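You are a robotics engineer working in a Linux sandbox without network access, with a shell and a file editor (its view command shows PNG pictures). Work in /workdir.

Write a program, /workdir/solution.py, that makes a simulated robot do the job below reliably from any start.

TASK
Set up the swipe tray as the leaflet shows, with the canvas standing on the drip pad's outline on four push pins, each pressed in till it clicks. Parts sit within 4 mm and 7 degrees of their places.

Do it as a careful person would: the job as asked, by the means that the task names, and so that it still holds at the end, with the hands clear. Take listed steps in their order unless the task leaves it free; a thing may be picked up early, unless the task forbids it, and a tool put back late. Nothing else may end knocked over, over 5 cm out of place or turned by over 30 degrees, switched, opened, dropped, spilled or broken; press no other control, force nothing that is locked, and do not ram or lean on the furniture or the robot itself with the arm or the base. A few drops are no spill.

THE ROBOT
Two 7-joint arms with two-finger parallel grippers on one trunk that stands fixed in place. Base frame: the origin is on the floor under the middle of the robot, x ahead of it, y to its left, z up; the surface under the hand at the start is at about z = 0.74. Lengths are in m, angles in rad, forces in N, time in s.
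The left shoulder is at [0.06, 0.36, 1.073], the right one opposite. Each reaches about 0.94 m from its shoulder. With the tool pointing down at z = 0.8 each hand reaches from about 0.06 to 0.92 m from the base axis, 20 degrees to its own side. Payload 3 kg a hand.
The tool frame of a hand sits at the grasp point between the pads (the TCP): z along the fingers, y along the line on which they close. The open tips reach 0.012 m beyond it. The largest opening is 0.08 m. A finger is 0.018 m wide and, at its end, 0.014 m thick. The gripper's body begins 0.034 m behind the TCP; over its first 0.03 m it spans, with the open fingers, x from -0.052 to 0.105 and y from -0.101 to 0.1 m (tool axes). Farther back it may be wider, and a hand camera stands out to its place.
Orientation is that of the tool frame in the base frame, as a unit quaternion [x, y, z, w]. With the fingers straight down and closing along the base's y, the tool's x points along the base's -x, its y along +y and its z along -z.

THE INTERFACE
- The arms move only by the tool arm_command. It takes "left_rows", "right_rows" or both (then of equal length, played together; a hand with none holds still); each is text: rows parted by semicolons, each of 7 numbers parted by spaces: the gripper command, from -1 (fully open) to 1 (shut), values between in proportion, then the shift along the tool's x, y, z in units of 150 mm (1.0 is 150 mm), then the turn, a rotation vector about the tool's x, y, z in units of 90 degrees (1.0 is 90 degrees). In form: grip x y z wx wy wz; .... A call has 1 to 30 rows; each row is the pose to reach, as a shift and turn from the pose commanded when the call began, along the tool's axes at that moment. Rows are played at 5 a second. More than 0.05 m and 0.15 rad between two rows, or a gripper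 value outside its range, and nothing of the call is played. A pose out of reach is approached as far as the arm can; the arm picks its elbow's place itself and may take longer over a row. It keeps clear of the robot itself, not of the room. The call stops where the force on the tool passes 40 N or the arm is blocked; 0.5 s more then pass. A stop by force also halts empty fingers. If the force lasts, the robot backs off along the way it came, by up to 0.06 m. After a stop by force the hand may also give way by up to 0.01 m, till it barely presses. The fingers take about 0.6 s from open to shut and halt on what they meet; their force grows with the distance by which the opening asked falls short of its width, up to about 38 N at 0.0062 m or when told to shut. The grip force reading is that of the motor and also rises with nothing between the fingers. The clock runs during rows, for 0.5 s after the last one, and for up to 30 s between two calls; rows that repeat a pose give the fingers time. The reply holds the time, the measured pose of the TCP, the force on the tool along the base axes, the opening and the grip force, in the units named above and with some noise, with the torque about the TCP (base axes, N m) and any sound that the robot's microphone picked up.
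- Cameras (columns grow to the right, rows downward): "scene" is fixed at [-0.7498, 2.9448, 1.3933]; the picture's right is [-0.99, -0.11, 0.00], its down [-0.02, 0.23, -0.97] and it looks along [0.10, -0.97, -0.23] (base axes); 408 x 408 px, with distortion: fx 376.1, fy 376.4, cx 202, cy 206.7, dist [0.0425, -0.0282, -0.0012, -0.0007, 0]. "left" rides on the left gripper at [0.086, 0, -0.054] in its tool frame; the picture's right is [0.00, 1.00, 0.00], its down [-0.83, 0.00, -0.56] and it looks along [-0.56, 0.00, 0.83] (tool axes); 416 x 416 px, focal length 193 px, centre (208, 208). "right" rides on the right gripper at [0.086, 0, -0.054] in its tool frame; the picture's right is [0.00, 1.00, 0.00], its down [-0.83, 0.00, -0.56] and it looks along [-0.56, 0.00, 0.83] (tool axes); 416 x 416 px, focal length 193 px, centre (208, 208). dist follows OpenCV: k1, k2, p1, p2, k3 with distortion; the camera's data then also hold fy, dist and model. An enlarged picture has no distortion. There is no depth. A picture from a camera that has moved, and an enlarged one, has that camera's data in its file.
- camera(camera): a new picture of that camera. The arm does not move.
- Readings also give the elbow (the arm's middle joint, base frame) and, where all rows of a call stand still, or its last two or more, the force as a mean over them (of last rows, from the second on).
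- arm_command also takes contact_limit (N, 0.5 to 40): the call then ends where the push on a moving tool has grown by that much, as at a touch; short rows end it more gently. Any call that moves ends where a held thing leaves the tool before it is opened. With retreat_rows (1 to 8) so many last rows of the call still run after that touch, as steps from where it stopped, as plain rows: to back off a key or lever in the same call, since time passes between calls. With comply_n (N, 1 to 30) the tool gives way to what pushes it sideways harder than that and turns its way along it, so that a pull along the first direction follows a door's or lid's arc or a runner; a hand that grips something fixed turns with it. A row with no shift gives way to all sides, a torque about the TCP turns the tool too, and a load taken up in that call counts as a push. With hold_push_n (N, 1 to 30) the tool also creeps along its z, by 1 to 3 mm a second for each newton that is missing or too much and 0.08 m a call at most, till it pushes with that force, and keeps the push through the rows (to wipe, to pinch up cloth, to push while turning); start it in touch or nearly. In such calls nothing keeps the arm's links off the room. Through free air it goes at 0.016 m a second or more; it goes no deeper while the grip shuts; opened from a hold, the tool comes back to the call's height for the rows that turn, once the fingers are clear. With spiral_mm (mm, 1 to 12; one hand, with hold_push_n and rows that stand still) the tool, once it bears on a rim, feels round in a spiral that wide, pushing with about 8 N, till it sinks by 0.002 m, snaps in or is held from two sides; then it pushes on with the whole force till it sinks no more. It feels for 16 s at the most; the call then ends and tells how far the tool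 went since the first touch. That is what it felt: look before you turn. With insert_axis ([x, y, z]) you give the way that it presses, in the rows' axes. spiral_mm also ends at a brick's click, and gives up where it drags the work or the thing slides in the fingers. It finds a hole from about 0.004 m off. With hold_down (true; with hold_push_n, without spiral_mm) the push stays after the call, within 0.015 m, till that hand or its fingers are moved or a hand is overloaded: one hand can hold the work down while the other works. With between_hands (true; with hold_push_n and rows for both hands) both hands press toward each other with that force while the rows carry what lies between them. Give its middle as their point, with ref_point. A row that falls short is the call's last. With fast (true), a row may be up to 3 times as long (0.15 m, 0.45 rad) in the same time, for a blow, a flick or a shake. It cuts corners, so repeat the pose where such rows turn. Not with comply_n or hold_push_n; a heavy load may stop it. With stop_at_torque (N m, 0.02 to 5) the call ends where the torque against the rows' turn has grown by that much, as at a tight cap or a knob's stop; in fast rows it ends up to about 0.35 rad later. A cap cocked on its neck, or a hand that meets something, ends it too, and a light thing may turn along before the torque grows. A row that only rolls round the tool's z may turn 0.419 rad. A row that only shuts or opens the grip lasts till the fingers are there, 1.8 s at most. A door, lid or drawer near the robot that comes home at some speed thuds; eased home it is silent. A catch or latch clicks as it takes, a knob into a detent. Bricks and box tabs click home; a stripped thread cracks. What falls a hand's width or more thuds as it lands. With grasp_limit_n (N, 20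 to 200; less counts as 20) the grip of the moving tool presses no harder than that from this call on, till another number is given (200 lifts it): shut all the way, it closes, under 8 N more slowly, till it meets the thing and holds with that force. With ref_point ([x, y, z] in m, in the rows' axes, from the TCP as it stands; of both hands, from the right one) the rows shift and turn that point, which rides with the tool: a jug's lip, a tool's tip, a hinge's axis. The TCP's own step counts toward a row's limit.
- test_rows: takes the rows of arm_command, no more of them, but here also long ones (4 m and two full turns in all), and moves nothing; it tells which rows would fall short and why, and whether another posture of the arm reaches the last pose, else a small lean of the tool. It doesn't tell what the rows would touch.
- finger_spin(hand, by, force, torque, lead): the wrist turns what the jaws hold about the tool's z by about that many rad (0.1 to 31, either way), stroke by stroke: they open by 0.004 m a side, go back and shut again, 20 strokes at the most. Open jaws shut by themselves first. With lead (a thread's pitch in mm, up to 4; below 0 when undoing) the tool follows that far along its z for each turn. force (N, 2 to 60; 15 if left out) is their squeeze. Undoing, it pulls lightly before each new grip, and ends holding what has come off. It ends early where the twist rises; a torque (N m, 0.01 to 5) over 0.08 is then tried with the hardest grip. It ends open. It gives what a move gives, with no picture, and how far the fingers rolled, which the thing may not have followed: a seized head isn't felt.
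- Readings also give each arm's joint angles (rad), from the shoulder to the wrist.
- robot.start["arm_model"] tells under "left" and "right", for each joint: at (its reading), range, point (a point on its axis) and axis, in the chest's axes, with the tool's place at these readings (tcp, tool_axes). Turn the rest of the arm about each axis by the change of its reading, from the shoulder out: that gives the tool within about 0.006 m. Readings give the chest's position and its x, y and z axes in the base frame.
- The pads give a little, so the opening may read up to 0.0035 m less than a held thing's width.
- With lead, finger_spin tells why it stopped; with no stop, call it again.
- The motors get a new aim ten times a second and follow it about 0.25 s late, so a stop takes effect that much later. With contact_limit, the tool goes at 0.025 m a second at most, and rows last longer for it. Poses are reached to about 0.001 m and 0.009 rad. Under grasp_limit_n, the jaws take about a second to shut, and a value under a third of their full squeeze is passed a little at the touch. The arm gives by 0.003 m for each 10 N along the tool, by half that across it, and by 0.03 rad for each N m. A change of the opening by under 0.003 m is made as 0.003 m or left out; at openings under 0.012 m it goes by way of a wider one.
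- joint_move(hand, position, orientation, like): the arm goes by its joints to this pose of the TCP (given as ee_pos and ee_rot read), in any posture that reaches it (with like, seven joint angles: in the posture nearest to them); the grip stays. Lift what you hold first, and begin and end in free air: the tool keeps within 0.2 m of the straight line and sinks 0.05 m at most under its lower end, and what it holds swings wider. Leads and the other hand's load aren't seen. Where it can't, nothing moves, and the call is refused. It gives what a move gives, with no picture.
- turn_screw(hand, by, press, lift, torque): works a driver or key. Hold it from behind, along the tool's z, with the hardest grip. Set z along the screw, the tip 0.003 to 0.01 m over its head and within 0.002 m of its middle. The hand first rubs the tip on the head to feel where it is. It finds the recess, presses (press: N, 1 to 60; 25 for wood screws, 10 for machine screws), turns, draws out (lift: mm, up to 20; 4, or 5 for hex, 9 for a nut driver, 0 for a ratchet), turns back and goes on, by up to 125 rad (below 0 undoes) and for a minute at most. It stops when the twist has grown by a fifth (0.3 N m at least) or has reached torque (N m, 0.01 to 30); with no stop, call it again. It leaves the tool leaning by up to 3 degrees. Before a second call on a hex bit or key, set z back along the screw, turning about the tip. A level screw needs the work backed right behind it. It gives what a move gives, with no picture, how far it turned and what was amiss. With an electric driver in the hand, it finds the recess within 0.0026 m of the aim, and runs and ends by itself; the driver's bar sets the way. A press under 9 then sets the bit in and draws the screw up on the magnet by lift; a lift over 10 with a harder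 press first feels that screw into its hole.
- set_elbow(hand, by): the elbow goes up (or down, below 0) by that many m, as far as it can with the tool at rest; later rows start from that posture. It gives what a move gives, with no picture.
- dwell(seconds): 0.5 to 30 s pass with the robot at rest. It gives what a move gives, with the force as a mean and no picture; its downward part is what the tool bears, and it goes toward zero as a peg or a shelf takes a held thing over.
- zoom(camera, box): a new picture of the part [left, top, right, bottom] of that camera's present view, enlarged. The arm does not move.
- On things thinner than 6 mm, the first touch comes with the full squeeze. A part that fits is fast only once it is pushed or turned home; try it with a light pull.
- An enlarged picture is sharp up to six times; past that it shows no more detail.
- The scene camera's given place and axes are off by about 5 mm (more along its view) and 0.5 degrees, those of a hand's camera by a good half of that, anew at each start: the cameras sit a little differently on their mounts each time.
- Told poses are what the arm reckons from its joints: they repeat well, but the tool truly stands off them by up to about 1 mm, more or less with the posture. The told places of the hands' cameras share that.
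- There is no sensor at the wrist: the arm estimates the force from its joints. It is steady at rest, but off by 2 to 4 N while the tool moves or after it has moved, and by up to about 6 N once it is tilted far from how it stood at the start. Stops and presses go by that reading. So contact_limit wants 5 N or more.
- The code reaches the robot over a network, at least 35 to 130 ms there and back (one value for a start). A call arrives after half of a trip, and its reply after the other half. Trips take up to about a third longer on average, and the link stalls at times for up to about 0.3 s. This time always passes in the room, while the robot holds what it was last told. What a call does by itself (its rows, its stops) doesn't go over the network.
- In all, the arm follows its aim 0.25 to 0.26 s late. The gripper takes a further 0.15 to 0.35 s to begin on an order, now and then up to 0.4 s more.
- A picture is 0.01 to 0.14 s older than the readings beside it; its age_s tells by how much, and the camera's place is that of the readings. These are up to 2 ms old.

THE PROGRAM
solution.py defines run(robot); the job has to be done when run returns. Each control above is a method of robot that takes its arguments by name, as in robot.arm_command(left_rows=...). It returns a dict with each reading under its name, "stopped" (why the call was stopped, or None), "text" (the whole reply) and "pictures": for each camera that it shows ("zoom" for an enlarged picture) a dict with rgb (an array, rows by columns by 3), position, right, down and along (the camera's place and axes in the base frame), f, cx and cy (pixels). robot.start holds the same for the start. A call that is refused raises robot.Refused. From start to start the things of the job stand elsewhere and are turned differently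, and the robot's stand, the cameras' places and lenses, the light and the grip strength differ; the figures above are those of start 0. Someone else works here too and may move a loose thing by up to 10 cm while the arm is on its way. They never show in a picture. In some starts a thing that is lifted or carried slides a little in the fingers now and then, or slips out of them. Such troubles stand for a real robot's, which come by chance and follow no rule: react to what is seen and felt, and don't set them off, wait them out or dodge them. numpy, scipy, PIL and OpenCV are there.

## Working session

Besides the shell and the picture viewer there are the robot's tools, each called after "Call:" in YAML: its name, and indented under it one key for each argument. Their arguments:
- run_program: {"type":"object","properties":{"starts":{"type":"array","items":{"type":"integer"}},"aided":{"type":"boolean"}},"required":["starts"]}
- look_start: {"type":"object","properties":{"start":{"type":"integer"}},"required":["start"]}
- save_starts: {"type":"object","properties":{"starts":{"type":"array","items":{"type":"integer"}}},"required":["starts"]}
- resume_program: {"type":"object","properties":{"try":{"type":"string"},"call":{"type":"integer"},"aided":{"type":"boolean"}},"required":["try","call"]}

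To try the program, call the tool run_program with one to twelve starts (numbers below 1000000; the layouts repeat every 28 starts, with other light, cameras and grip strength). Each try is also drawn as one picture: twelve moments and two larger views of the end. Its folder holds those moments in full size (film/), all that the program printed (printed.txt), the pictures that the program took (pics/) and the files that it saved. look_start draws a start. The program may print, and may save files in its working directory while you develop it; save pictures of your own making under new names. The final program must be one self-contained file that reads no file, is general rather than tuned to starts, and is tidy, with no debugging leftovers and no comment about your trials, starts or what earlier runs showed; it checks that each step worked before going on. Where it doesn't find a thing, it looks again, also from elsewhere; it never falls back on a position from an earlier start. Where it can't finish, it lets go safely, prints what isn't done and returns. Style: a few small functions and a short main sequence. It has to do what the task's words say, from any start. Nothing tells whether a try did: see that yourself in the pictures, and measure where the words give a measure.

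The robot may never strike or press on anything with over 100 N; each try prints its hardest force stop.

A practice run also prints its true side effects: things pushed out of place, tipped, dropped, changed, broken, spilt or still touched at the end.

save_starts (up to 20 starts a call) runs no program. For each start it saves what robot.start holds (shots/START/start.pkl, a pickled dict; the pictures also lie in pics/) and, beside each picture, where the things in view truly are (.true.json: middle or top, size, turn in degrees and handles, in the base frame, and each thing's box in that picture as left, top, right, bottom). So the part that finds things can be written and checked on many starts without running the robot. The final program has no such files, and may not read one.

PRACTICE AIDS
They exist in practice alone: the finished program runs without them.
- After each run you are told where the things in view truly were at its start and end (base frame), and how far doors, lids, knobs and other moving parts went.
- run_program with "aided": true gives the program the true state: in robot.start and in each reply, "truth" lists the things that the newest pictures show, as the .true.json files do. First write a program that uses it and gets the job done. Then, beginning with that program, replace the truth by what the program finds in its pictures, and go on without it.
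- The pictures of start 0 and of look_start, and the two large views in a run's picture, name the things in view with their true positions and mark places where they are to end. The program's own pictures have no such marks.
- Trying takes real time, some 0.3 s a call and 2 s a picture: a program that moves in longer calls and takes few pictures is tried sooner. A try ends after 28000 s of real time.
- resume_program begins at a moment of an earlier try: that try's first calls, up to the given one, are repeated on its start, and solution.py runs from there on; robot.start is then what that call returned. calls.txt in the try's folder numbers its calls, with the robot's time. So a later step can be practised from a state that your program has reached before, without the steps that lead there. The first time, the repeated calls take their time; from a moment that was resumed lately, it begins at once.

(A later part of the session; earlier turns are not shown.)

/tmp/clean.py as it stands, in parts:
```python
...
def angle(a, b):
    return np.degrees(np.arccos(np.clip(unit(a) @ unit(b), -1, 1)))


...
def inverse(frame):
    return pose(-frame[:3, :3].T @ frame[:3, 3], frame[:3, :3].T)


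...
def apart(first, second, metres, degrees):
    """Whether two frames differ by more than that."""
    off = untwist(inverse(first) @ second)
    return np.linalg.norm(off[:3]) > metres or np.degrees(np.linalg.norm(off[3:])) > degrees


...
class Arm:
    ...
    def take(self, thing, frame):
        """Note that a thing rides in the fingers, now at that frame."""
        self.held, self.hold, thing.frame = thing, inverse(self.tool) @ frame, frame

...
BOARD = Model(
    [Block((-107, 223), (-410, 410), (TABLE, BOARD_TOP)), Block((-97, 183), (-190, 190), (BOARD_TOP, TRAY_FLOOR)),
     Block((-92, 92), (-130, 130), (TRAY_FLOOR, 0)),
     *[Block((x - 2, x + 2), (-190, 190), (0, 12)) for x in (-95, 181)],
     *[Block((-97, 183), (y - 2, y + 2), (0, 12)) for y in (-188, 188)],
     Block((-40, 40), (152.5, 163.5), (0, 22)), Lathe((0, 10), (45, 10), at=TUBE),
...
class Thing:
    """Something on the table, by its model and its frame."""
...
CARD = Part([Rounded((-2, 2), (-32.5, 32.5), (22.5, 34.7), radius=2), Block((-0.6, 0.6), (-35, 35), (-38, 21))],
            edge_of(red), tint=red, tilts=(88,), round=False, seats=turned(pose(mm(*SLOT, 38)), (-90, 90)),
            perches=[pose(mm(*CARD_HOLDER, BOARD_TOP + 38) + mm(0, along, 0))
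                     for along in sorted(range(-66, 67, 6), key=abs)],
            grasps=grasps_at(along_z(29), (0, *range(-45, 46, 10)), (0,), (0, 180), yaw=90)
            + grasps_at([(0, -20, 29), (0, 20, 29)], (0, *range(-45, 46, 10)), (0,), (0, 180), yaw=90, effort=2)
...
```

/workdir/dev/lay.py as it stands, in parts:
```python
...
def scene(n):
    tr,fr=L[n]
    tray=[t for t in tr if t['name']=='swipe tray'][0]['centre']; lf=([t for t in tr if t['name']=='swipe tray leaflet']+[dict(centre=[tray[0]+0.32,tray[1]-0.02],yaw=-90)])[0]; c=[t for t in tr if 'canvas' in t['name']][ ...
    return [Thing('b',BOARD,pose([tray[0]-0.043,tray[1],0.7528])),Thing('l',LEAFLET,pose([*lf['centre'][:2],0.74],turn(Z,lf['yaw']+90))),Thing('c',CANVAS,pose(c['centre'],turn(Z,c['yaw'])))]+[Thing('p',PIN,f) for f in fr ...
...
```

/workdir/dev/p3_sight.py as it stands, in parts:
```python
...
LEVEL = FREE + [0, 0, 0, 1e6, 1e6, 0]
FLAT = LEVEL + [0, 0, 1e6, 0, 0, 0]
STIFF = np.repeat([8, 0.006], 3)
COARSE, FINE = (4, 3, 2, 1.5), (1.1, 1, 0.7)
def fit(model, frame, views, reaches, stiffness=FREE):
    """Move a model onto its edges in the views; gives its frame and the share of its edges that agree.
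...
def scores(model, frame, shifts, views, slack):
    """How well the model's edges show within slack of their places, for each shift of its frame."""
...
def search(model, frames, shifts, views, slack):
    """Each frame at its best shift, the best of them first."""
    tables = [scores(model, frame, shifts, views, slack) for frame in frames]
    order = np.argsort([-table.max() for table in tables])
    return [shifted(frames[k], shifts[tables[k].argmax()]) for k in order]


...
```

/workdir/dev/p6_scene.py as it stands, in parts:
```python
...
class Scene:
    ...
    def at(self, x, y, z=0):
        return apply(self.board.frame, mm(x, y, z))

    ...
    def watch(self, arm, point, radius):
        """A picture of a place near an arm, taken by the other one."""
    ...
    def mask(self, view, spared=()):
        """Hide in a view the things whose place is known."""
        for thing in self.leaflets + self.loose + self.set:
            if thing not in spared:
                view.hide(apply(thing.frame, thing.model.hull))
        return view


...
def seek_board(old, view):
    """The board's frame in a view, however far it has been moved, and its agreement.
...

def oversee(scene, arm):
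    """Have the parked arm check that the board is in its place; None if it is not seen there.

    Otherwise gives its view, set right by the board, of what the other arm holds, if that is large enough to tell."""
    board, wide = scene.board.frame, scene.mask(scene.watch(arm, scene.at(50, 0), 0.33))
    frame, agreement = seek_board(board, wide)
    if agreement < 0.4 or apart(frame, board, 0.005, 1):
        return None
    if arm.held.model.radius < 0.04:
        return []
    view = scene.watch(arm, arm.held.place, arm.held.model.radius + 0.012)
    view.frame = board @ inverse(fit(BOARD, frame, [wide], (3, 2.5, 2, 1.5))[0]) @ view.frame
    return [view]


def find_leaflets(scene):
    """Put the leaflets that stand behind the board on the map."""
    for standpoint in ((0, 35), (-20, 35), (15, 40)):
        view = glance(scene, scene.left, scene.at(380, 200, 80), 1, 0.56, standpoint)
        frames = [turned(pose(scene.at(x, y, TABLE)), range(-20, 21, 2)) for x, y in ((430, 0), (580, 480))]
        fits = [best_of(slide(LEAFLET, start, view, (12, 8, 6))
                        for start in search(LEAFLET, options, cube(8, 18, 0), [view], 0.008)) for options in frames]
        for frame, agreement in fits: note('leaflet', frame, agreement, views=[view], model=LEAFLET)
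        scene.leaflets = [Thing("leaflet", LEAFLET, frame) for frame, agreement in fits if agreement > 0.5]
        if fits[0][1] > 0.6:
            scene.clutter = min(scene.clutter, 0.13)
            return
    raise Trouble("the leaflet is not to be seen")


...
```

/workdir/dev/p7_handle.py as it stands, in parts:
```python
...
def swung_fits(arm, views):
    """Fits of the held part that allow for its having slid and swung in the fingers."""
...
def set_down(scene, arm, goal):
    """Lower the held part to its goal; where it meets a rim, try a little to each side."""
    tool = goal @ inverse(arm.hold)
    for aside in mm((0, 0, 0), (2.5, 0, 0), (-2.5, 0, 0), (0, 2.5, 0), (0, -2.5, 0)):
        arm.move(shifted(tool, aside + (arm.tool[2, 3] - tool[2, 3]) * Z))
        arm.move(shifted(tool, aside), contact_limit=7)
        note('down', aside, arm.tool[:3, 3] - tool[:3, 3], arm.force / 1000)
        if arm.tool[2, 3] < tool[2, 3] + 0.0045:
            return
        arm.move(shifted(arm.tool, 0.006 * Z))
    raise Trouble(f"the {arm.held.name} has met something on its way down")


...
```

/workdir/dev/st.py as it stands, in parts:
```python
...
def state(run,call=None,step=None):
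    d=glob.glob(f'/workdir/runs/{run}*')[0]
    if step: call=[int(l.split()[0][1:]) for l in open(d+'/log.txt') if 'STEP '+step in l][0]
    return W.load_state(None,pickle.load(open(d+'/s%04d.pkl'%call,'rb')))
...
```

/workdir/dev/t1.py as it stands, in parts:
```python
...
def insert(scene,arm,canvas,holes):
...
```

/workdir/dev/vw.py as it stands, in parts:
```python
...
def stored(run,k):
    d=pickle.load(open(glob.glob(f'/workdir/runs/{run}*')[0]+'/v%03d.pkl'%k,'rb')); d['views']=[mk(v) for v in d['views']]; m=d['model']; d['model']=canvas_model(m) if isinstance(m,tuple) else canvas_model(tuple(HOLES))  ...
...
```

View /tmp/a.png

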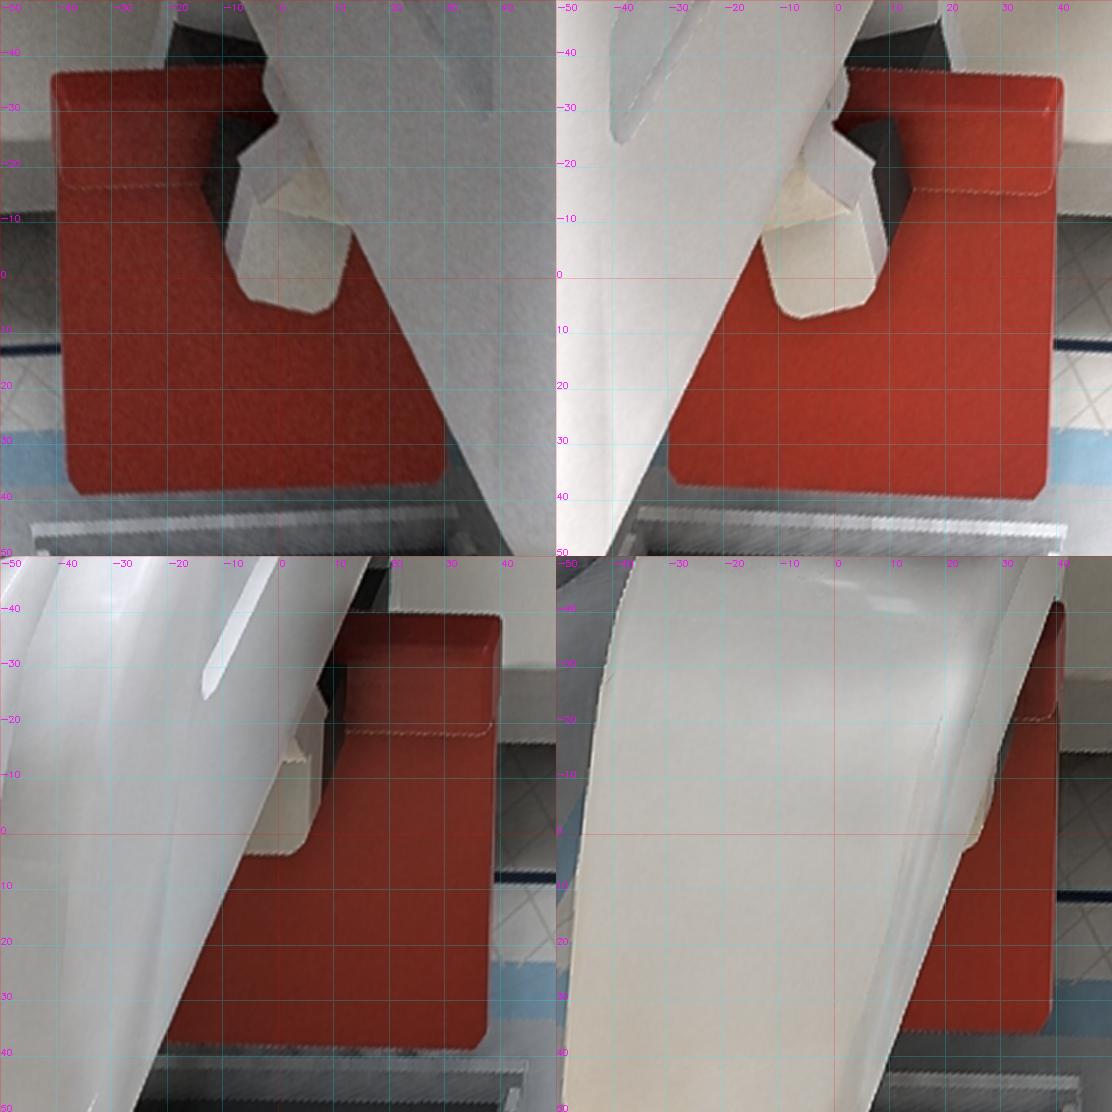

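```bash
cd /workdir; cat > /tmp/iw.py <<'E'
import sys; sys.path.insert(0,'/workdir')
from dev.st import *
import re, copy
TRAY=copy.copy(BOARD); TRAY.marks=[m for i,m in enumerate(BOARD.marks) if i!=2]
res={}
for f in sorted(glob.glob('runs/03[3-5]_start*/log.txt')):
    for l in open(f):
        m=re.search(r'in hand (card|stylus|canvas) \[.*?\] (\S+) (\S+) (\[.*?\]) (\S+) (\S+) (.*)#(\d+)',l)
        if not m: continue
        run=f.split('/')[1]; d=stored(run,int(m[8]))
        if not d.get('frames') or len(d['views'])<2: continue
        b=stored(run,int(m[8])-1)
        if b['args'][0]!='board': continue
        new,old=d['frames']; M=d['model']; V=d['views']; wide=b['views'][0]
        t=[x for x in (d['truth'][0] if d['truth'] and d['truth'][0] else []) if m[1] in x['name'] and 'holder' not in x['name']]
        if not t: continue
        ref=np.array(t[0]['centre'])
        if np.linalg.norm(old[:3,3]-ref)>0.003: continue
        raw=V[1].told@inverse(wide.told)@wide.frame
        free=fit(BOARD,b['frame'],[wide],(3,2.5,2,1.5))[0]
        board=V[1].frame@inverse(raw)@free
        for name,F in dict(none=board,free=free,flat=fit(BOARD,b['frame'],[wide],(3,2.5,2,1.5),FLAT)[0],level=fit(BOARD,b['frame'],[wide],(3,2.5,2,1.5),LEVEL)[0],tflat=fit(TRAY,b['frame'],[wide],(3,2.5,2,1.5),FLAT)[0]).items():
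            V[1].frame=board@inverse(F)@raw
            fr,a=fit(M,old,V,COARSE+FINE,STIFF/8); a0=fit(M,old,V,COARSE[2:]+FINE,STIFF)[1]
            key=m[1]+('-up' if m[1]=='canvas' and old[2,2]<-0.95 else '-ho' if m[1]=='canvas' and old[2,2]<0 else '')
            res.setdefault((key,name),[]).append(np.r_[(fr[:3,3]-ref)*1000,a,a0])
for k in sorted(res):
    r=np.array(res[k]); print(k,len(r),'mean',r.mean(0).round(2),'sd',r.std(0).round(2),'max',np.linalg.norm(r[:,:3],axis=1).max().round(1),'min a',r[:,3:].min(0).round(2))
E
python3 /tmp/iw.py
```

```text
('canvas', 'flat') 50 mean [ 0.09  0.01 -0.72  0.66  0.66] sd [0.49 0.38 0.71 0.07 0.07] max 2.5 min a [0.55 0.54]
('canvas', 'free') 50 mean [-0.04  0.11 -0.77  0.66  0.66] sd [0.56 0.42 0.64 0.07 0.07] max 1.9 min a [0.54 0.54]
('canvas', 'level') 50 mean [ 0.14  0.04 -0.79  0.66  0.66] sd [0.52 0.4  0.64 0.08 0.07] max 2.2 min a [0.55 0.55]
('canvas', 'none') 50 mean [ 0.17  0.1  -0.7   0.66  0.66] sd [0.49 0.39 0.69 0.07 0.07] max 2.6 min a [0.55 0.54]
('canvas', 'tflat') 50 mean [ 0.09  0.05 -0.72  0.66  0.66] sd [0.51 0.39 0.71 0.07 0.07] max 2.5 min a [0.55 0.55]
('canvas-up', 'flat') 26 mean [ 0.04  1.   -1.09  0.65  0.6 ] sd [0.4  0.57 0.54 0.08 0.09] max 2.4 min a [0.48 0.45]
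('canvas-up', 'free') 26 mean [-0.49  0.95 -0.88  0.65  0.58] sd [0.38 0.61 0.55 0.07 0.1 ] max 2.6 min a [0.48 0.42]
('canvas-up', 'level') 26 mean [ 0.05  0.99 -1.19  0.65  0.6 ] sd [0.38 0.56 0.54 0.08 0.09] max 2.6 min a [0.48 0.45]
('canvas-up', 'none') 26 mean [ 0.06  0.82 -1.05  0.66  0.6 ] sd [0.39 0.64 0.54 0.07 0.09] max 2.5 min a [0.48 0.44]
('canvas-up', 'tflat') 26 mean [ 0.02  0.97 -1.11  0.66  0.6 ] sd [0.41 0.57 0.55 0.07 0.09] max 2.4 min a [0.48 0.45]
('card', 'flat') 26 mean [ 0.43  0.3  -0.17  0.6   0.57] sd [0.5  0.56 0.7  0.04 0.07] max 1.7 min a [0.54 0.39]
('card', 'free') 26 mean [-1.31 -0.19 -0.01  0.58  0.49] sd [1.14 0.59 0.73 0.05 0.1 ] max 3.8 min a [0.44 0.28]
('card', 'level') 26 mean [0.44 0.22 0.09 0.6  0.58] sd [0.5  0.52 0.72 0.04 0.06] max 1.8 min a [0.52 0.48]
('card', 'none') 26 mean [0.16 0.08 0.29 0.59 0.57] sd [0.62 0.54 0.7  0.04 0.06] max 2.0 min a [0.53 0.48]
('card', 'tflat') 26 mean [-0.09  0.18 -0.01  0.6   0.58] sd [0.59 0.5  0.7  0.04 0.06] max 1.7 min a [0.53 0.48]
('stylus', 'flat') 27 mean [ 0.31  0.08 -0.19  0.63  0.62] sd [0.42 0.9  0.62 0.03 0.03] max 2.1 min a [0.58 0.56]
('stylus', 'free') 27 mean [ 0.28 -0.12 -0.11  0.63  0.62] sd [0.45 0.61 0.52 0.03 0.03] max 1.7 min a [0.56 0.56]
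('stylus', 'level') 27 mean [ 0.41 -0.21  0.08  0.63  0.62] sd [0.49 0.62 0.56 0.03 0.03] max 1.8 min a [0.56 0.56]
('stylus', 'none') 27 mean [ 0.19 -0.05 -0.08  0.62  0.61] sd [0.52 0.89 0.62 0.03 0.03] max 2.2 min a [0.54 0.55]
('stylus', 'tflat') 27 mean [ 0.05  0.03 -0.2   0.63  0.62] sd [0.44 0.8  0.6  0.03 0.03] max 1.9 min a [0.55 0.56]
```

```bash
cd /workdir; python3 - <<'E'
from dev.ed import *
sub('p6_scene.py','def oversee(','def find_leaflets','''def oversee(scene, arm):
    """Have the parked arm check that the board is in its place; None if it is not seen there.

    Otherwise gives its view of what the other arm holds, if that is large enough to tell."""
    frame, agreement = seek_board(scene.board.frame, scene.mask(scene.watch(arm, scene.at(50, 0), 0.33)))
    if agreement < 0.4 or apart(frame, scene.board.frame, 0.005, 1):
        return None
    radius = arm.held.model.radius
    return [scene.watch(arm, arm.held.place, radius + 0.012)] if radius > 0.04 else []


''')
rep('p7_handle.py',"if arm.tool[2, 3] < tool[2, 3] + 0.0045:","if arm.tool[2, 3] < tool[2, 3] + 0.009:")
E
grep -n -A14 "^def oversee" dev/p6_scene.py
python3 - <<'E'
from dev.st import *
import types
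run='034_start113'; sc=state(run,step='put_in card'); arm=sc.right
for k in (111,113):
    d=stored(run,k); b=stored(run,k-1); new,old=d['frames']; V=d['views']; wide=b['views'][0]
    V[1].frame=V[1].told@inverse(wide.told)@wide.frame
    t=[x for x in d['truth'][0] if x['name']=='swipe card'][0]; ref=np.array(t['centre']); print(t)
    arm.tool=V[0].told@inverse(arm.camera); arm.take(Thing('card',CARD,old),old)
    for fr,a in swung_fits(arm,V):
        f2,a2=fit(CARD,fr,V,(2,1.5,1.25),STIFF/30)
        print(((fr[:3,3]-ref)*1000).round(1),angle(fr[:3,2],Z).round(1),a.round(2),((f2[:3,3]-ref)*1000).round(1),a2.round(2),scores(CARD,fr,np.zeros((1,3)),V,.0015))
E
```

```text
163:def oversee(scene, arm):
164-    """Have the parked arm check that the board is in its place; None if it is not seen there.
165-
166-    Otherwise gives its view of what the other arm holds, if that is large enough to tell."""
167-    frame, agreement = seek_board(scene.board.frame, scene.mask(scene.watch(arm, scene.at(50, 0), 0.33)))
168-    if agreement < 0.4 or apart(frame, scene.board.frame, 0.005, 1):
169-        return None
170-    radius = arm.held.model.radius
171-    return [scene.watch(arm, arm.held.place, radius + 0.012)] if radius > 0.04 else []
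172-
173-
174-def find_leaflets(scene):
175-    """Put the leaflets that stand behind the board on the map."""
176-    for standpoint in ((0, 35), (-20, 35), (15, 40)):
177-        view = glance(scene, scene.left, scene.at(380, 200, 80), 1, 0.56, standpoint)
{'name': 'swipe card', 'centre': [0.374, 0.072, 0.818], 'size': [0.008, 0.07, 0.076], 'yaw': 90.0, 'tilt': 7, 'foot_top_z': [0.775, 0.86]}
[-8.4  1.9  2.6] 20.1 0.6 [-8.5  1.9  2.3] 0.65 [0.4331]
[  0.1  -3.3 -10. ] 8.1 0.5 [  0.3  -3.4 -10. ] 0.65 [0.6437]
[-0.9  0.8  1.1] 7.1 0.58 [-0.2  0.9  1.4] 0.69 [0.5169]
{'name': 'swipe card', 'centre': [0.368, 0.071, 0.838], 'size': [0.008, 0.07, 0.076], 'yaw': -89.0, 'tilt': 15, 'foot_top_z': [0.793, 0.883]}
[-0.9 -0.4  1.4] 15.3 0.61 [-0.5 -0.8  0.9] 0.77 [0.6379]
[-0.9 -0.5  0.9] 15.3 0.61 [-0.5 -0.8  0.8] 0.77 [0.6326]
[-0.9 -0.5  1. ] 15.3 0.61 [-0.5 -0.8  0.9] 0.77 [0.638]
```

```bash
cd /workdir && ls && ls dev && cat dev/final.py && python3 dev/final.py /tmp/final.py && wc /tmp/final.py && python3 -m py_compile /tmp/final.py && awk 'length>120' /tmp/final.py; python3 -m pyflakes /tmp/final.py
```

```text
__pycache__
dev
dev_bak_021
dev_bak_026
dev_bak_029
dev_bak_030
dev_bak_032
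dev_bak_033
dev_bak_035
dev_bak_045
pics
runs
shots
solution.py
start0
b.sh
base.py
cal0.py
census.py
dbg.py
ed.py
ef.py
ev.py
final.py
lay.py
layouts.pkl
layouts.py
lg.py
mock.py
p1_core.py
p2_shapes.py
p3_sight.py
p4_arm.py
p4b_ground.py
p5_things.py
p6_scene.py
p7_handle.py
p8_steps.py
p9_main.py
rs.sh
st.py
stub.py
sv.py
t1.py
t2.py
t3.py
vw.py
x_drop.py
x_once.py
"""build the clean program"""
import glob,re,sys
s=''.join(open(f).read() for f in sorted(glob.glob('/workdir/dev/p[0-9]*.py')))
out=[]
for l in s.split('\n'):
    t=l.strip()
    if t.startswith('note(') or re.match(r'(if|for) .*: note\(',t) or t in ('robot = Counted(robot)','first = agreement'): continue
    out.append(l)
s='\n'.join(out)
def rep(a,b):
    global s
    assert a in s,a
    s=s.replace(a,b)
rep('stopped = right.play(part)','right.play(part)')
rep('''    frame, agreement = fit(BOARD, scene.board.frame, views, (5, 3, 2, 1.5), FLAT)
    scene.move_board(frame)''','''    scene.move_board(fit(BOARD, scene.board.frame, views, (5, 3, 2, 1.5), FLAT)[0])''')
assert 'note(' not in s
open(sys.argv[1],'w').write(s)
  2096  12222 101144 /tmp/final.py
python3.13: No module named pyflakes
```

```bash
cd /workdir && sed -n 1,560p /tmp/final.py
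```

```text
"""Set up the swipe tray: pins into the canvas, canvas onto the pad, pots, card and stylus."""
import contextlib
import functools
import itertools
import math

import cv2
import numpy as np
from scipy import ndimage, optimize, spatial
from scipy.spatial.transform import Rotation

X, Y, Z = np.eye(3)
DOWN = np.diag([-1.0, 1.0, -1.0])


# ---------------------------------------------------------------- geometry

class Trouble(Exception):
    """A step went otherwise than planned."""


class OutOfReach(Trouble):
    """An arm cannot get to where it was sent."""


def unit(v):
    v = np.asarray(v, float)
    return v / np.maximum(np.linalg.norm(v, axis=-1, keepdims=True), 1e-12)


def turn(axis, degrees):
    return Rotation.from_rotvec(unit(axis) * np.radians(degrees)).as_matrix()


def angle(a, b):
    return np.degrees(np.arccos(np.clip(unit(a) @ unit(b), -1, 1)))


def pose(position=(0, 0, 0), axes=np.eye(3)):
    matrix = np.eye(4)
    matrix[:3, :3], matrix[:3, 3] = axes, position
    return matrix


def twist(values):
    """The pose given by a shift and a rotation vector."""
    return pose(values[:3], Rotation.from_rotvec(values[3:6]).as_matrix())


def untwist(frame):
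    return np.r_[frame[:3, 3], Rotation.from_matrix(frame[:3, :3]).as_rotvec()]


def inverse(frame):
    return pose(-frame[:3, :3].T @ frame[:3, 3], frame[:3, :3].T)


def apply(frame, points):
    return np.asarray(points, float) @ frame[:3, :3].T + frame[:3, 3]


def shifted(frame, shift):
    return pose(frame[:3, 3] + shift, frame[:3, :3])


def heading(frame):
    return np.degrees(np.arctan2(frame[1, 0], frame[0, 0]))


def apart(first, second, metres, degrees):
    """Whether two frames differ by more than that."""
    off = untwist(inverse(first) @ second)
    return np.linalg.norm(off[:3]) > metres or np.degrees(np.linalg.norm(off[3:])) > degrees


def midway(first, second):
    return first @ twist(untwist(inverse(first) @ second) / 2)


def between(start, end, step=0.04, degrees=7.5):
    """Poses along the straight way from start (left out) to end."""
    way = untwist(inverse(start) @ end)
    count = max(np.linalg.norm(way[:3]) / step, np.degrees(np.linalg.norm(way[3:])) / degrees, 1)
    return [start @ twist(way * part) for part in np.linspace(0, 1, int(np.ceil(count)) + 1)[1:]]


def mm(*values):
    return np.array(values, float) / 1000


def aligning(source, target):
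    """The least rotation that takes one direction to another."""
    return Rotation.align_vectors([target], [source])[0].as_matrix()


def grid(*ranges):
    return np.stack(np.meshgrid(*ranges, indexing="ij"), -1).reshape(-1, len(ranges))


def spaced(low, high, step):
    return np.linspace(low, high, int(np.ceil((high - low) / step - 1e-6)) + 1)


# ---------------------------------------------------------------- shapes (given in mm)

class Block:
    """A box, by its extent along x, y and z."""

    def __init__(self, *spans):
        self.low, self.high = mm(*spans).T

    def holds(self, points):
        return np.all((points > self.low) & (points < self.high), -1)

    def surface(self, step):
        sides = [spaced(low, high, step) for low, high in zip(self.low, self.high)]
        return np.concatenate([grid(*sides[:k], sides[k][[0, -1]], *sides[k + 1:]) for k in range(3)])

    def curves(self, eye):
        ends = list(zip(self.low, self.high))
        lines = [grid(*ends[:k], spaced(*ends[k], 0.004)[1:-1], *ends[k + 1:]) for k in range(3)]
        return np.concatenate(lines), np.repeat(np.eye(3), [len(line) for line in lines], 0)


class Ridge(Block):
    """A box that narrows along x to a ridge at x = 0."""

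    def surface(self, step):
        points = super().surface(step)
        points[:, 0] *= 1 - points[:, 2] / self.high[2]
        return points


class Rounded(Block):
    """A box swollen by a radius, which rounds its edges."""

    def __init__(self, *spans, radius):
        super().__init__(*spans)
        self.radius = radius / 1000

    def holds(self, points, slack=0):
        return np.linalg.norm(points - np.clip(points, self.low, self.high), axis=-1) < self.radius - slack

    def surface(self, step):
        points = super().surface(step)
        return points + self.radius * unit((points >= self.high) * 1.0 - (points <= self.low))

    def curves(self, eye):
        points, tangents = super().curves(eye)
        out = self.radius * unit(np.cross(tangents, points - eye))
        points, tangents = joined((points + out, tangents), (points - out, tangents))
        outside = ~self.holds(points, 1e-6)
        return points[outside], tangents[outside]


class Lathe:
    """A solid of revolution about z, by heights and radii."""

    def __init__(self, *profile, at=(0, 0)):
        self.heights, self.radii = mm(*profile).T
        self.at = mm(*at, 0)

    def holds(self, points):
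        points = points - self.at
        return np.hypot(points[..., 0], points[..., 1]) < np.interp(points[..., 2], self.heights, self.radii, -1, -1)

    def surface(self, step):
        corners = np.c_[np.r_[0, self.radii, 0], np.r_[self.heights[0], self.heights, self.heights[-1]]]
        profile = np.concatenate([a + np.outer(spaced(0, 1, step / (np.linalg.norm(b - a) + 1e-9)), b - a)
                                  for a, b in zip(corners, corners[1:])])
        return self.at + np.concatenate([ring(r, h, int(6.3 * r / step) + 3)[0] for r, h in profile])

    def curves(self, eye):
        """The rims, and the lines along which the flanks turn away from the eye."""
        eye = eye - self.at
        found = [ring(r, h, int(2600 * r)) for r, h in zip(self.radii, self.heights)]
        for h, rise, r, flare in zip(self.heights, np.diff(self.heights), self.radii, np.diff(self.radii)):
            cosine = (r + flare / rise * (eye[2] - h)) / np.hypot(eye[0], eye[1])
            parts = spaced(0, 1, 0.002 / np.hypot(rise, flare))[1:-1, None]
            for sign in (-1, 1) if abs(cosine) < 1 else ():
                bearing = np.arctan2(eye[1], eye[0]) + sign * np.arccos(cosine)
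                out = np.array([np.cos(bearing), np.sin(bearing), 0])
                line = flare * out + rise * Z
                found.append((r * out + h * Z + parts * line, unit(line) + 0 * parts))
        points, tangents = map(np.concatenate, zip(*found))
        return points + self.at, tangents


def ring(radius, height, count, at=(0, 0)):
    """Points on a level circle with their tangents, clockwise from above."""
    bearing = np.linspace(0, 2 * np.pi, count, endpoint=False)
    out = np.c_[np.cos(bearing), np.sin(bearing), 0 * bearing]
    return radius * out + [*at, height], np.cross(out, Z)


def polyline(corners, step=0.008):
    """Points along a line through the corners, with their tangents."""
    sides = [(a + np.outer(spaced(0, 1, step / np.linalg.norm(b - a))[1:-1], b - a), unit(b - a))
             for a, b in zip(corners, corners[1:])]
    return np.concatenate([p for p, _ in sides]), np.concatenate([t + 0 * p for p, t in sides])


def polygon(corners, step):
    return polyline([*corners, corners[0]], step)


def rectangle(xs, ys, height, step=0.008):
    return polygon(mm(*[(xs[i], ys[j], height) for i, j in ((0, 0), (0, 1), (1, 1), (1, 0))]), step)


def joined(*curves):
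    return tuple(map(np.concatenate, zip(*curves)))


def skin_of(solids, step):
    return np.concatenate([solid.surface(step) for solid in solids])


def hand_blocks(opening):
    """The gripper in its tool frame: the fingers first, then the body with its cameras."""
    fingers = []
    for inner, outer, wide, zs in ((0, 15, 9, (-8, 11.3)), (5, 21, 10, (-17, -8)), (10, 26.5, 11, (-37, -17))):
        inner, outer = inner + 500 * opening + 0.01, outer + 500 * opening
        fingers += [Block((-wide, wide), ys, zs) for ys in ((inner, outer), (-outer, -inner))]
    body = [Block((-21, 21), (-104, 104), (-115, -36)), Block((-52, -28), (-17, 17), (-86, -48)),
            Block((20, 80), (-6, 6), (-102, -70)), Block((76, 99), (-14, 14), (-86, -52)),
            Block((99, 111), (-14, 14), (-82, -63)), Lathe((-265, 50), (-110, 46))]
    return fingers, body


# ---------------------------------------------------------------- pictures

class View:
    """A picture with its camera, and a mask of what the hand leaves free."""

    def __init__(self, picture, mount, balance=1):
        self.rgb = np.asarray(picture["rgb"] * balance, np.float32)
        axes = np.column_stack([picture[name] for name in ("right", "down", "along")])
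        self.told = pose(picture["position"], Rotation.from_matrix(axes).as_matrix())
        self.frame = self.told @ mount
        self.focal = picture["f"]
        self.centre = np.array([picture["cx"], picture["cy"]]) - 0.5
        self.free = np.ones(self.rgb.shape[:2], np.uint8)
        self.blurred, self.trust, self.screen = {}, 10, None

    @property
    def eye(self):
        return self.frame[:3, 3]

    def pixels(self, points):
        local = (np.asarray(points) - self.eye) @ self.frame[:3, :3]
        return self.centre + self.focal * local[..., :2] / np.maximum(local[..., 2:], 0.002)

    def screened(self, points):
        """Which points lie behind the things on the view's map, if it has one."""
        if not self.screen:
            return np.zeros(len(points), bool)
        rays = points[:, None] + mm(*range(0, 60, 3))[:, None] * unit(self.eye - points)[:, None]
        return np.any(self.screen.height(rays) > np.maximum(rays[..., 2], self.screen.table + 0.014) + 0.002, 1)

    def hide(self, points):
        """Mask the convex outline of these points."""
        cv2.fillConvexPoly(self.free, cv2.convexHull(np.round(self.pixels(points)).astype(np.int32)), 0)
        self.blurred = {}

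    def hide_hand(self, tool, opening):
        fingers, body = hand_blocks(opening)
        for block in fingers + body[:1]:
            self.hide(apply(tool, block.surface(1)))

    def colours(self, points, blur=0):
        """The colours seen at points in the room; NaN where they are hidden or outside."""
        blur = round(2 * blur) / 2
        if blur not in self.blurred:
            image = cv2.GaussianBlur(self.rgb, (0, 0), blur) if blur else self.rgb
            self.blurred[blur] = np.where(self.free[..., None], image, np.float32(np.nan))
        flat = self.pixels(points).reshape(-1, 2).astype(np.float32)
        padded = np.resize(flat, (len(flat) // 2048 + 1, 2048, 2))
        found = cv2.remap(self.blurred[blur], padded, None, cv2.INTER_LINEAR, borderValue=(np.nan,) * 4)
        return found.reshape(-1, 3)[:len(flat)].reshape(np.shape(points))


def share(first, second, floor=25):
    return (first - second) / (first + second + floor)


def green(rgb):
    r, g, b = np.moveaxis(rgb, -1, 0)
    return np.clip(5 * np.minimum(share(g, r) - 0.03, 1.5 * share(g, b)), 0, 1)


def red(rgb):
    r, g, b = np.moveaxis(rgb, -1, 0)
    return np.clip(6 * (share(r, g) - 0.2), 0, 1) * np.clip(3 - 8 * share(g, b), 0, 1)


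def purple(rgb):
    r, g, b = np.moveaxis(rgb, -1, 0)
    return np.clip(10 * np.minimum(share(b, g), 2 * share(r, g)), 0, 1)


def painted(paint):
    """A feature: how much a colour is like this glossy paint, in light or in shade, or under some glare."""
    def likeness(rgb, colour):
        shade = np.clip(rgb @ colour / (colour @ colour), 0.65, 1.35)[..., None] * colour
        spread = 0.03 + np.std(colour) / np.mean(colour) / 3
        return np.exp(-np.sum((rgb - shade) ** 2, -1) / np.sum(shade ** 2, -1) / spread ** 2)

    glaring = np.hypot(paint, 45)
    return lambda rgb: np.maximum(likeness(rgb, paint), 0.8 * likeness(rgb, glaring))


def wooden(rgb):
    return 6 * share(rgb[..., 0], rgb[..., 2])


def bluish(rgb):
    return -wooden(rgb)


def bright(rgb):
    return np.log(rgb.mean(-1) + 10)


def dark(rgb):
    return -bright(rgb)


def edge_of(feature):
    """A cue: the feature is stronger inside an edge than outside."""
    return lambda inner, middle, outer: feature(inner) - feature(outer)


def line_of(feature):
    """A cue: the feature is stronger on a line than on both its sides."""
    return lambda inner, middle, outer: feature(middle) - np.maximum(feature(inner), feature(outer))


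def any_edge(inner, middle, outer):
    return 4 * np.linalg.norm(share(inner, outer), axis=-1)


class Model:
    """What a thing looks like: solids whose outline shows by a cue, and marks that show by their own.

    A hollow thing gives the solids that it truly consists of as its walls."""

    def __init__(self, solids, cue=None, marks=(), walls=None):
        self.solids, self.cue, self.marks = solids, cue, marks
        self.skin, self.shell = skin_of(walls or solids, 0.002), skin_of(solids, 0.005)
        self.hull = self.shell[spatial.ConvexHull(self.shell).vertices]
        self.radius = np.linalg.norm(self.hull, axis=1).max()

    def outline(self, eye):
        """The points of the silhouette with their outward normals, and those of the creases within it."""
        points, tangents = joined(*[solid.curves(eye) for solid in self.solids])
        rays = unit(points - eye)
        normals = unit(np.cross(tangents, rays))
        depths = 2 * self.radius * np.linspace(-1, 1, 41) ** 3
        along = points[:, None] + depths[:, None] * rays[:, None]
        outer, inner = (np.any([solid.holds(along + side * normals[:, None]) for solid in self.solids], 0)
                        for side in (0.0003, -0.0003))
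        border = outer.any(1) != inner.any(1)
        crease = ~border & ~(outer & inner)[:, depths < -0.0005].any(1)
        normals = np.where(inner.any(1)[:, None], normals, -normals)
        return (points[border], normals[border]), (points[crease], normals[crease])

    def edges(self, frame, view, fine=False):
        """For each cue the points to look at, their normals across the line of sight, and its width."""
        eye = apply(inverse(frame), view.eye)
        found = []
        if self.cue:
            border, creases = self.outline(eye)
            found = [(*joined(border, creases), any_edge, 0) if fine else (*border, self.cue, 0)]
        for (points, tangents), cue, width in self.marks if eye[2] > 0 or not self.cue else ():
            found.append((points, unit(np.cross(tangents, points - eye)), cue, width))
        return [(apply(frame, points), normals @ frame[:3, :3].T, cue, width)
                for points, normals, cue, width in found if len(points)]


def trace(view, points, normals, cue, width, reach):
    """How far along each normal the cue is strongest, and how strong it is there (NaN where hidden)."""
    pixel = np.linalg.norm(points.mean(0) - view.eye) / view.focal
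    step = max(reach / 16, pixel / 4)
    gap = int(np.ceil(max(width, 1.3 * pixel, reach / 8) / step))
    count = max(int(reach / step), 3)
    offsets = step * np.arange(-count - gap, count + gap + 1)
    colours = view.colours(points[:, None] + offsets[:, None] * normals[:, None])
    colours = ndimage.convolve1d(colours, np.ones(gap | 1) / (gap | 1), axis=1, mode="nearest")
    response = cue(colours[:, :-2 * gap], colours[:, gap:-gap], colours[:, 2 * gap:])
    hidden = np.isnan(response[:, count - 1:count + 2]).any(1)
    response, offsets = np.nan_to_num(response), offsets[gap:-gap]
    best = (response / (response.max(1, keepdims=True) + 0.3) * (1 - 0.4 * (offsets / reach) ** 2)).argmax(1)
    strength = response[np.arange(len(best)), best]
    near = np.abs(np.arange(len(offsets)) - best[:, None]) <= gap
    weights = near * np.maximum(response - 0.6 * strength[:, None], 0) + 1e-9
    return weights @ offsets / weights.sum(1), np.where(hidden, np.nan, strength)


def observe(model, frame, view, reach):
    """The model's edges in a view: points, normals, how far off they show and how clearly.

    Every fourth point behind a known thing stays in as unseen, or a model would gain by hiding."""
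    found = []
    for points, normals, cue, width in model.edges(frame, view, fine=reach < 0.0012):
        offsets, strength = trace(view, points, normals, cue, width, reach)
        screened = view.screened(points)
        seen = ~np.isnan(strength) & (~screened | (np.arange(len(points)) % 4 == 0))
        weights = np.clip(5 * strength - 0.25, 0, 1) * ~screened
        found.append((points[seen], normals[seen], offsets[seen], weights[seen]))
    return joined(*found)


def levers(points, normals, frame):
    """How far points move along their normals for a small shift and turn of a frame that carries them."""
    return np.c_[normals, np.cross(points - frame[:3, 3], normals)]


def nudged(frame, change):
    return pose(frame[:3, 3] + change[:3], twist(change)[:3, :3] @ frame[:3, :3])


def robust_solve(rows, offsets, weights, scale, stiffness):
    change = np.zeros(rows.shape[1])
    for spread in scale * np.array([2, 1, 0.7, 0.5, 0.4]):
        trust = weights / (1 + ((offsets - rows @ change) / spread) ** 2) ** 2
        change = np.linalg.solve(rows.T @ (rows * trust[:, None]) + np.diag(stiffness), rows.T @ (trust * offsets))
    return change


FREE = np.array([1, 1, 1, 1e-4, 1e-4, 1e-4]) * 0.02
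LEVEL = FREE + [0, 0, 0, 1e6, 1e6, 0]
FLAT = LEVEL + [0, 0, 1e6, 0, 0, 0]
STIFF = np.repeat([8, 0.006], 3)
COARSE, FINE = (4, 3, 2, 1.5), (1.1, 1, 0.7)


def fit(model, frame, views, reaches, stiffness=FREE):
    """Move a model onto its edges in the views; gives its frame and the share of its edges that agree.

    Each view may slip a little against the others, as the arm's told poses do."""
    slips, trusts = np.zeros((len(views), 3)), np.repeat([view.trust for view in views], 3)
    for reach in mm(*reaches):
        found = []
        for own, slip, view in zip(np.eye(len(views)), slips, views):
            points, normals, offsets, weights = observe(model, shifted(frame, slip), view, reach)
            found.append((np.c_[levers(points, normals, frame), np.kron(own, normals)], offsets, weights))
        rows, offsets, weights = joined(*found)
        change = robust_solve(rows, offsets, weights, reach / 2, np.r_[stiffness, trusts])
        frame, slips = nudged(frame, change), slips + change[6:].reshape(-1, 3)
    agree = weights * np.exp(-((offsets - rows @ change) / (0.4 * reach)) ** 2)
    return frame, agree.sum() / max(len(agree), 30)


def slide(model, frame, view, reaches):
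    """A flat fit in one far view, rated by a free one, which allows for the camera's own error."""
    frame = fit(model, frame, [view], reaches, FLAT)[0]
    return frame, fit(model, frame, [view], (reaches[-1], 0.85 * reaches[-1]))[1]


def refit(model, frame, view, reaches):
    """A flat fit in one view, with the agreement in the direction where the edges agree least."""
    frame, agreement = fit(model, frame, [view], reaches, FLAT + STIFF / 4)
    _, normals, offsets, weights = observe(model, frame, view, 0.002)
    facing = (normals @ ring(1, 0, 24)[0].T) ** 2
    return frame, min(agreement, *((weights * (np.abs(offsets) < 0.001)) @ facing + 4) / (facing.sum(0) + 4))


def scores(model, frame, shifts, views, slack):
    """How well the model's edges show within slack of their places, for each shift of its frame."""
    total, count = 0, 1e-9
    for view in views:
        pixel = np.linalg.norm(frame[:3, 3] - view.eye) / view.focal
        for points, normals, cue, width in model.edges(frame, view, fine=slack < 0.0012):
            pick = slice(None, None, int(len(points) * slack / 0.12) + 1)
            spots, across = points[pick] + shifts[:, None], max(width, slack, pixel) * normals[pick]
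            response = cue(*view.colours(np.array([spots - across, spots, spots + across]), 0.4 * slack / pixel))
            total = total + np.nansum(np.sqrt(np.clip(response, 0, 1)), 1)
            count = count + np.sum(np.where(np.isnan(response), 0.3, 1), 1)
    return total / count + np.zeros(len(shifts))


def search(model, frames, shifts, views, slack):
    """Each frame at its best shift, the best of them first."""
    tables = [scores(model, frame, shifts, views, slack) for frame in frames]
    order = np.argsort([-table.max() for table in tables])
    return [shifted(frames[k], shifts[tables[k].argmax()]) for k in order]


def cube(step, count, depth=None):
    """Shifts on a lattice of step mm, count steps to each side."""
    depth = count if depth is None else depth
    return grid(*[np.arange(-n, n + 1) * step / 1000 for n in (count, count, depth)])


def turned(frame, yaws):
    return [pose(frame[:3, 3], turn(Z, yaw) @ frame[:3, :3]) for yaw in yaws]


def best_of(fits):
    return max(fits, key=lambda found: found[1])


def settle(model, frame, views):
    """A fit close to a frame: a stiff one, or one that leaves room to lean."""
    return best_of([fit(model, frame, views, COARSE[2:] + FINE, STIFF),
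                    fit(model, frame, views, COARSE + FINE, STIFF / 8)])


def polish(model, frame, views, stiffness=FREE):
    """A fine fit that also tries the near neighbours of a frame, since edges that lie close are easily mistaken."""
    best = fit(model, frame, views, FINE, stiffness)
    loose = np.diag(stiffness < 1)[3:][stiffness[3:] < 1] * 0.002 / model.radius
    shifts = cube(1.2, 3, 3 * (stiffness[2] < 1))
    for _ in range(3):
        frames = [nudged(best[0], change) for change in (np.zeros(6), *loose, *-loose)]
        starts = search(model, frames, shifts, views, 0.001)[:3]
        rival = best_of(fit(model, start, views, FINE, stiffness) for start in starts)
        if rival[1] < best[1] + 0.01:
            break
        best = rival
    return best


def locate(model, frames, shifts, views, stiffness=FREE):
    """The best fit and its agreement, from the first frame and from the best of the level and of all shifts."""
    starts = [frames[0], *search(model, frames, shifts[shifts[:, 2] == 0], views, 0.003)[:4],
              *search(model, frames, shifts, views, 0.003)[:5]]
    fits = sorted((fit(model, start, views, COARSE + FINE, stiffness) for start in starts), key=lambda found: -found[1])
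    return best_of(polish(model, frame, views, stiffness) for frame, _ in fits[:2])


# ---------------------------------------------------------------- the arms

HIGH_POSTURE = np.array([0, 0, 0, 1.9, 0, 1.2, 0])


class Chain:
    """The kinematics of one arm, for many postures at once."""

    def __init__(self, model, chest):
        self.zero = np.array(model["at"])
        self.low, self.high = np.array(model["range"]).T
        self.low[3] = 0.55
        self.points = np.array(model["point"]) + chest
        self.axes = unit(model["axis"])
        axes = Rotation.from_matrix(np.array(model["tool_axes"]).T).as_matrix()
        self.tool = pose(np.array(model["tcp"]) + chest, axes)

    def forward(self, postures):
        """The tool's poses, and a point on each joint's axis with that axis."""
        frame = np.tile(np.eye(4), (len(postures), 1, 1))
        points, axes = [], []
        for point, axis, by in zip(self.points, self.axes, (postures - self.zero).T):
            points.append(frame[:, :3, :3] @ point + frame[:, :3, 3])
            axes.append(frame[:, :3, :3] @ axis)
            cross = np.cross(np.eye(3), axis)
            joint = np.tile(np.eye(4), (len(postures), 1, 1))
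            joint[:, :3, :3] += np.sin(by)[:, None, None] * cross + (1 - np.cos(by))[:, None, None] * (cross @ cross)
            joint[:, :3, 3] = point - joint[:, :3, :3] @ point
```

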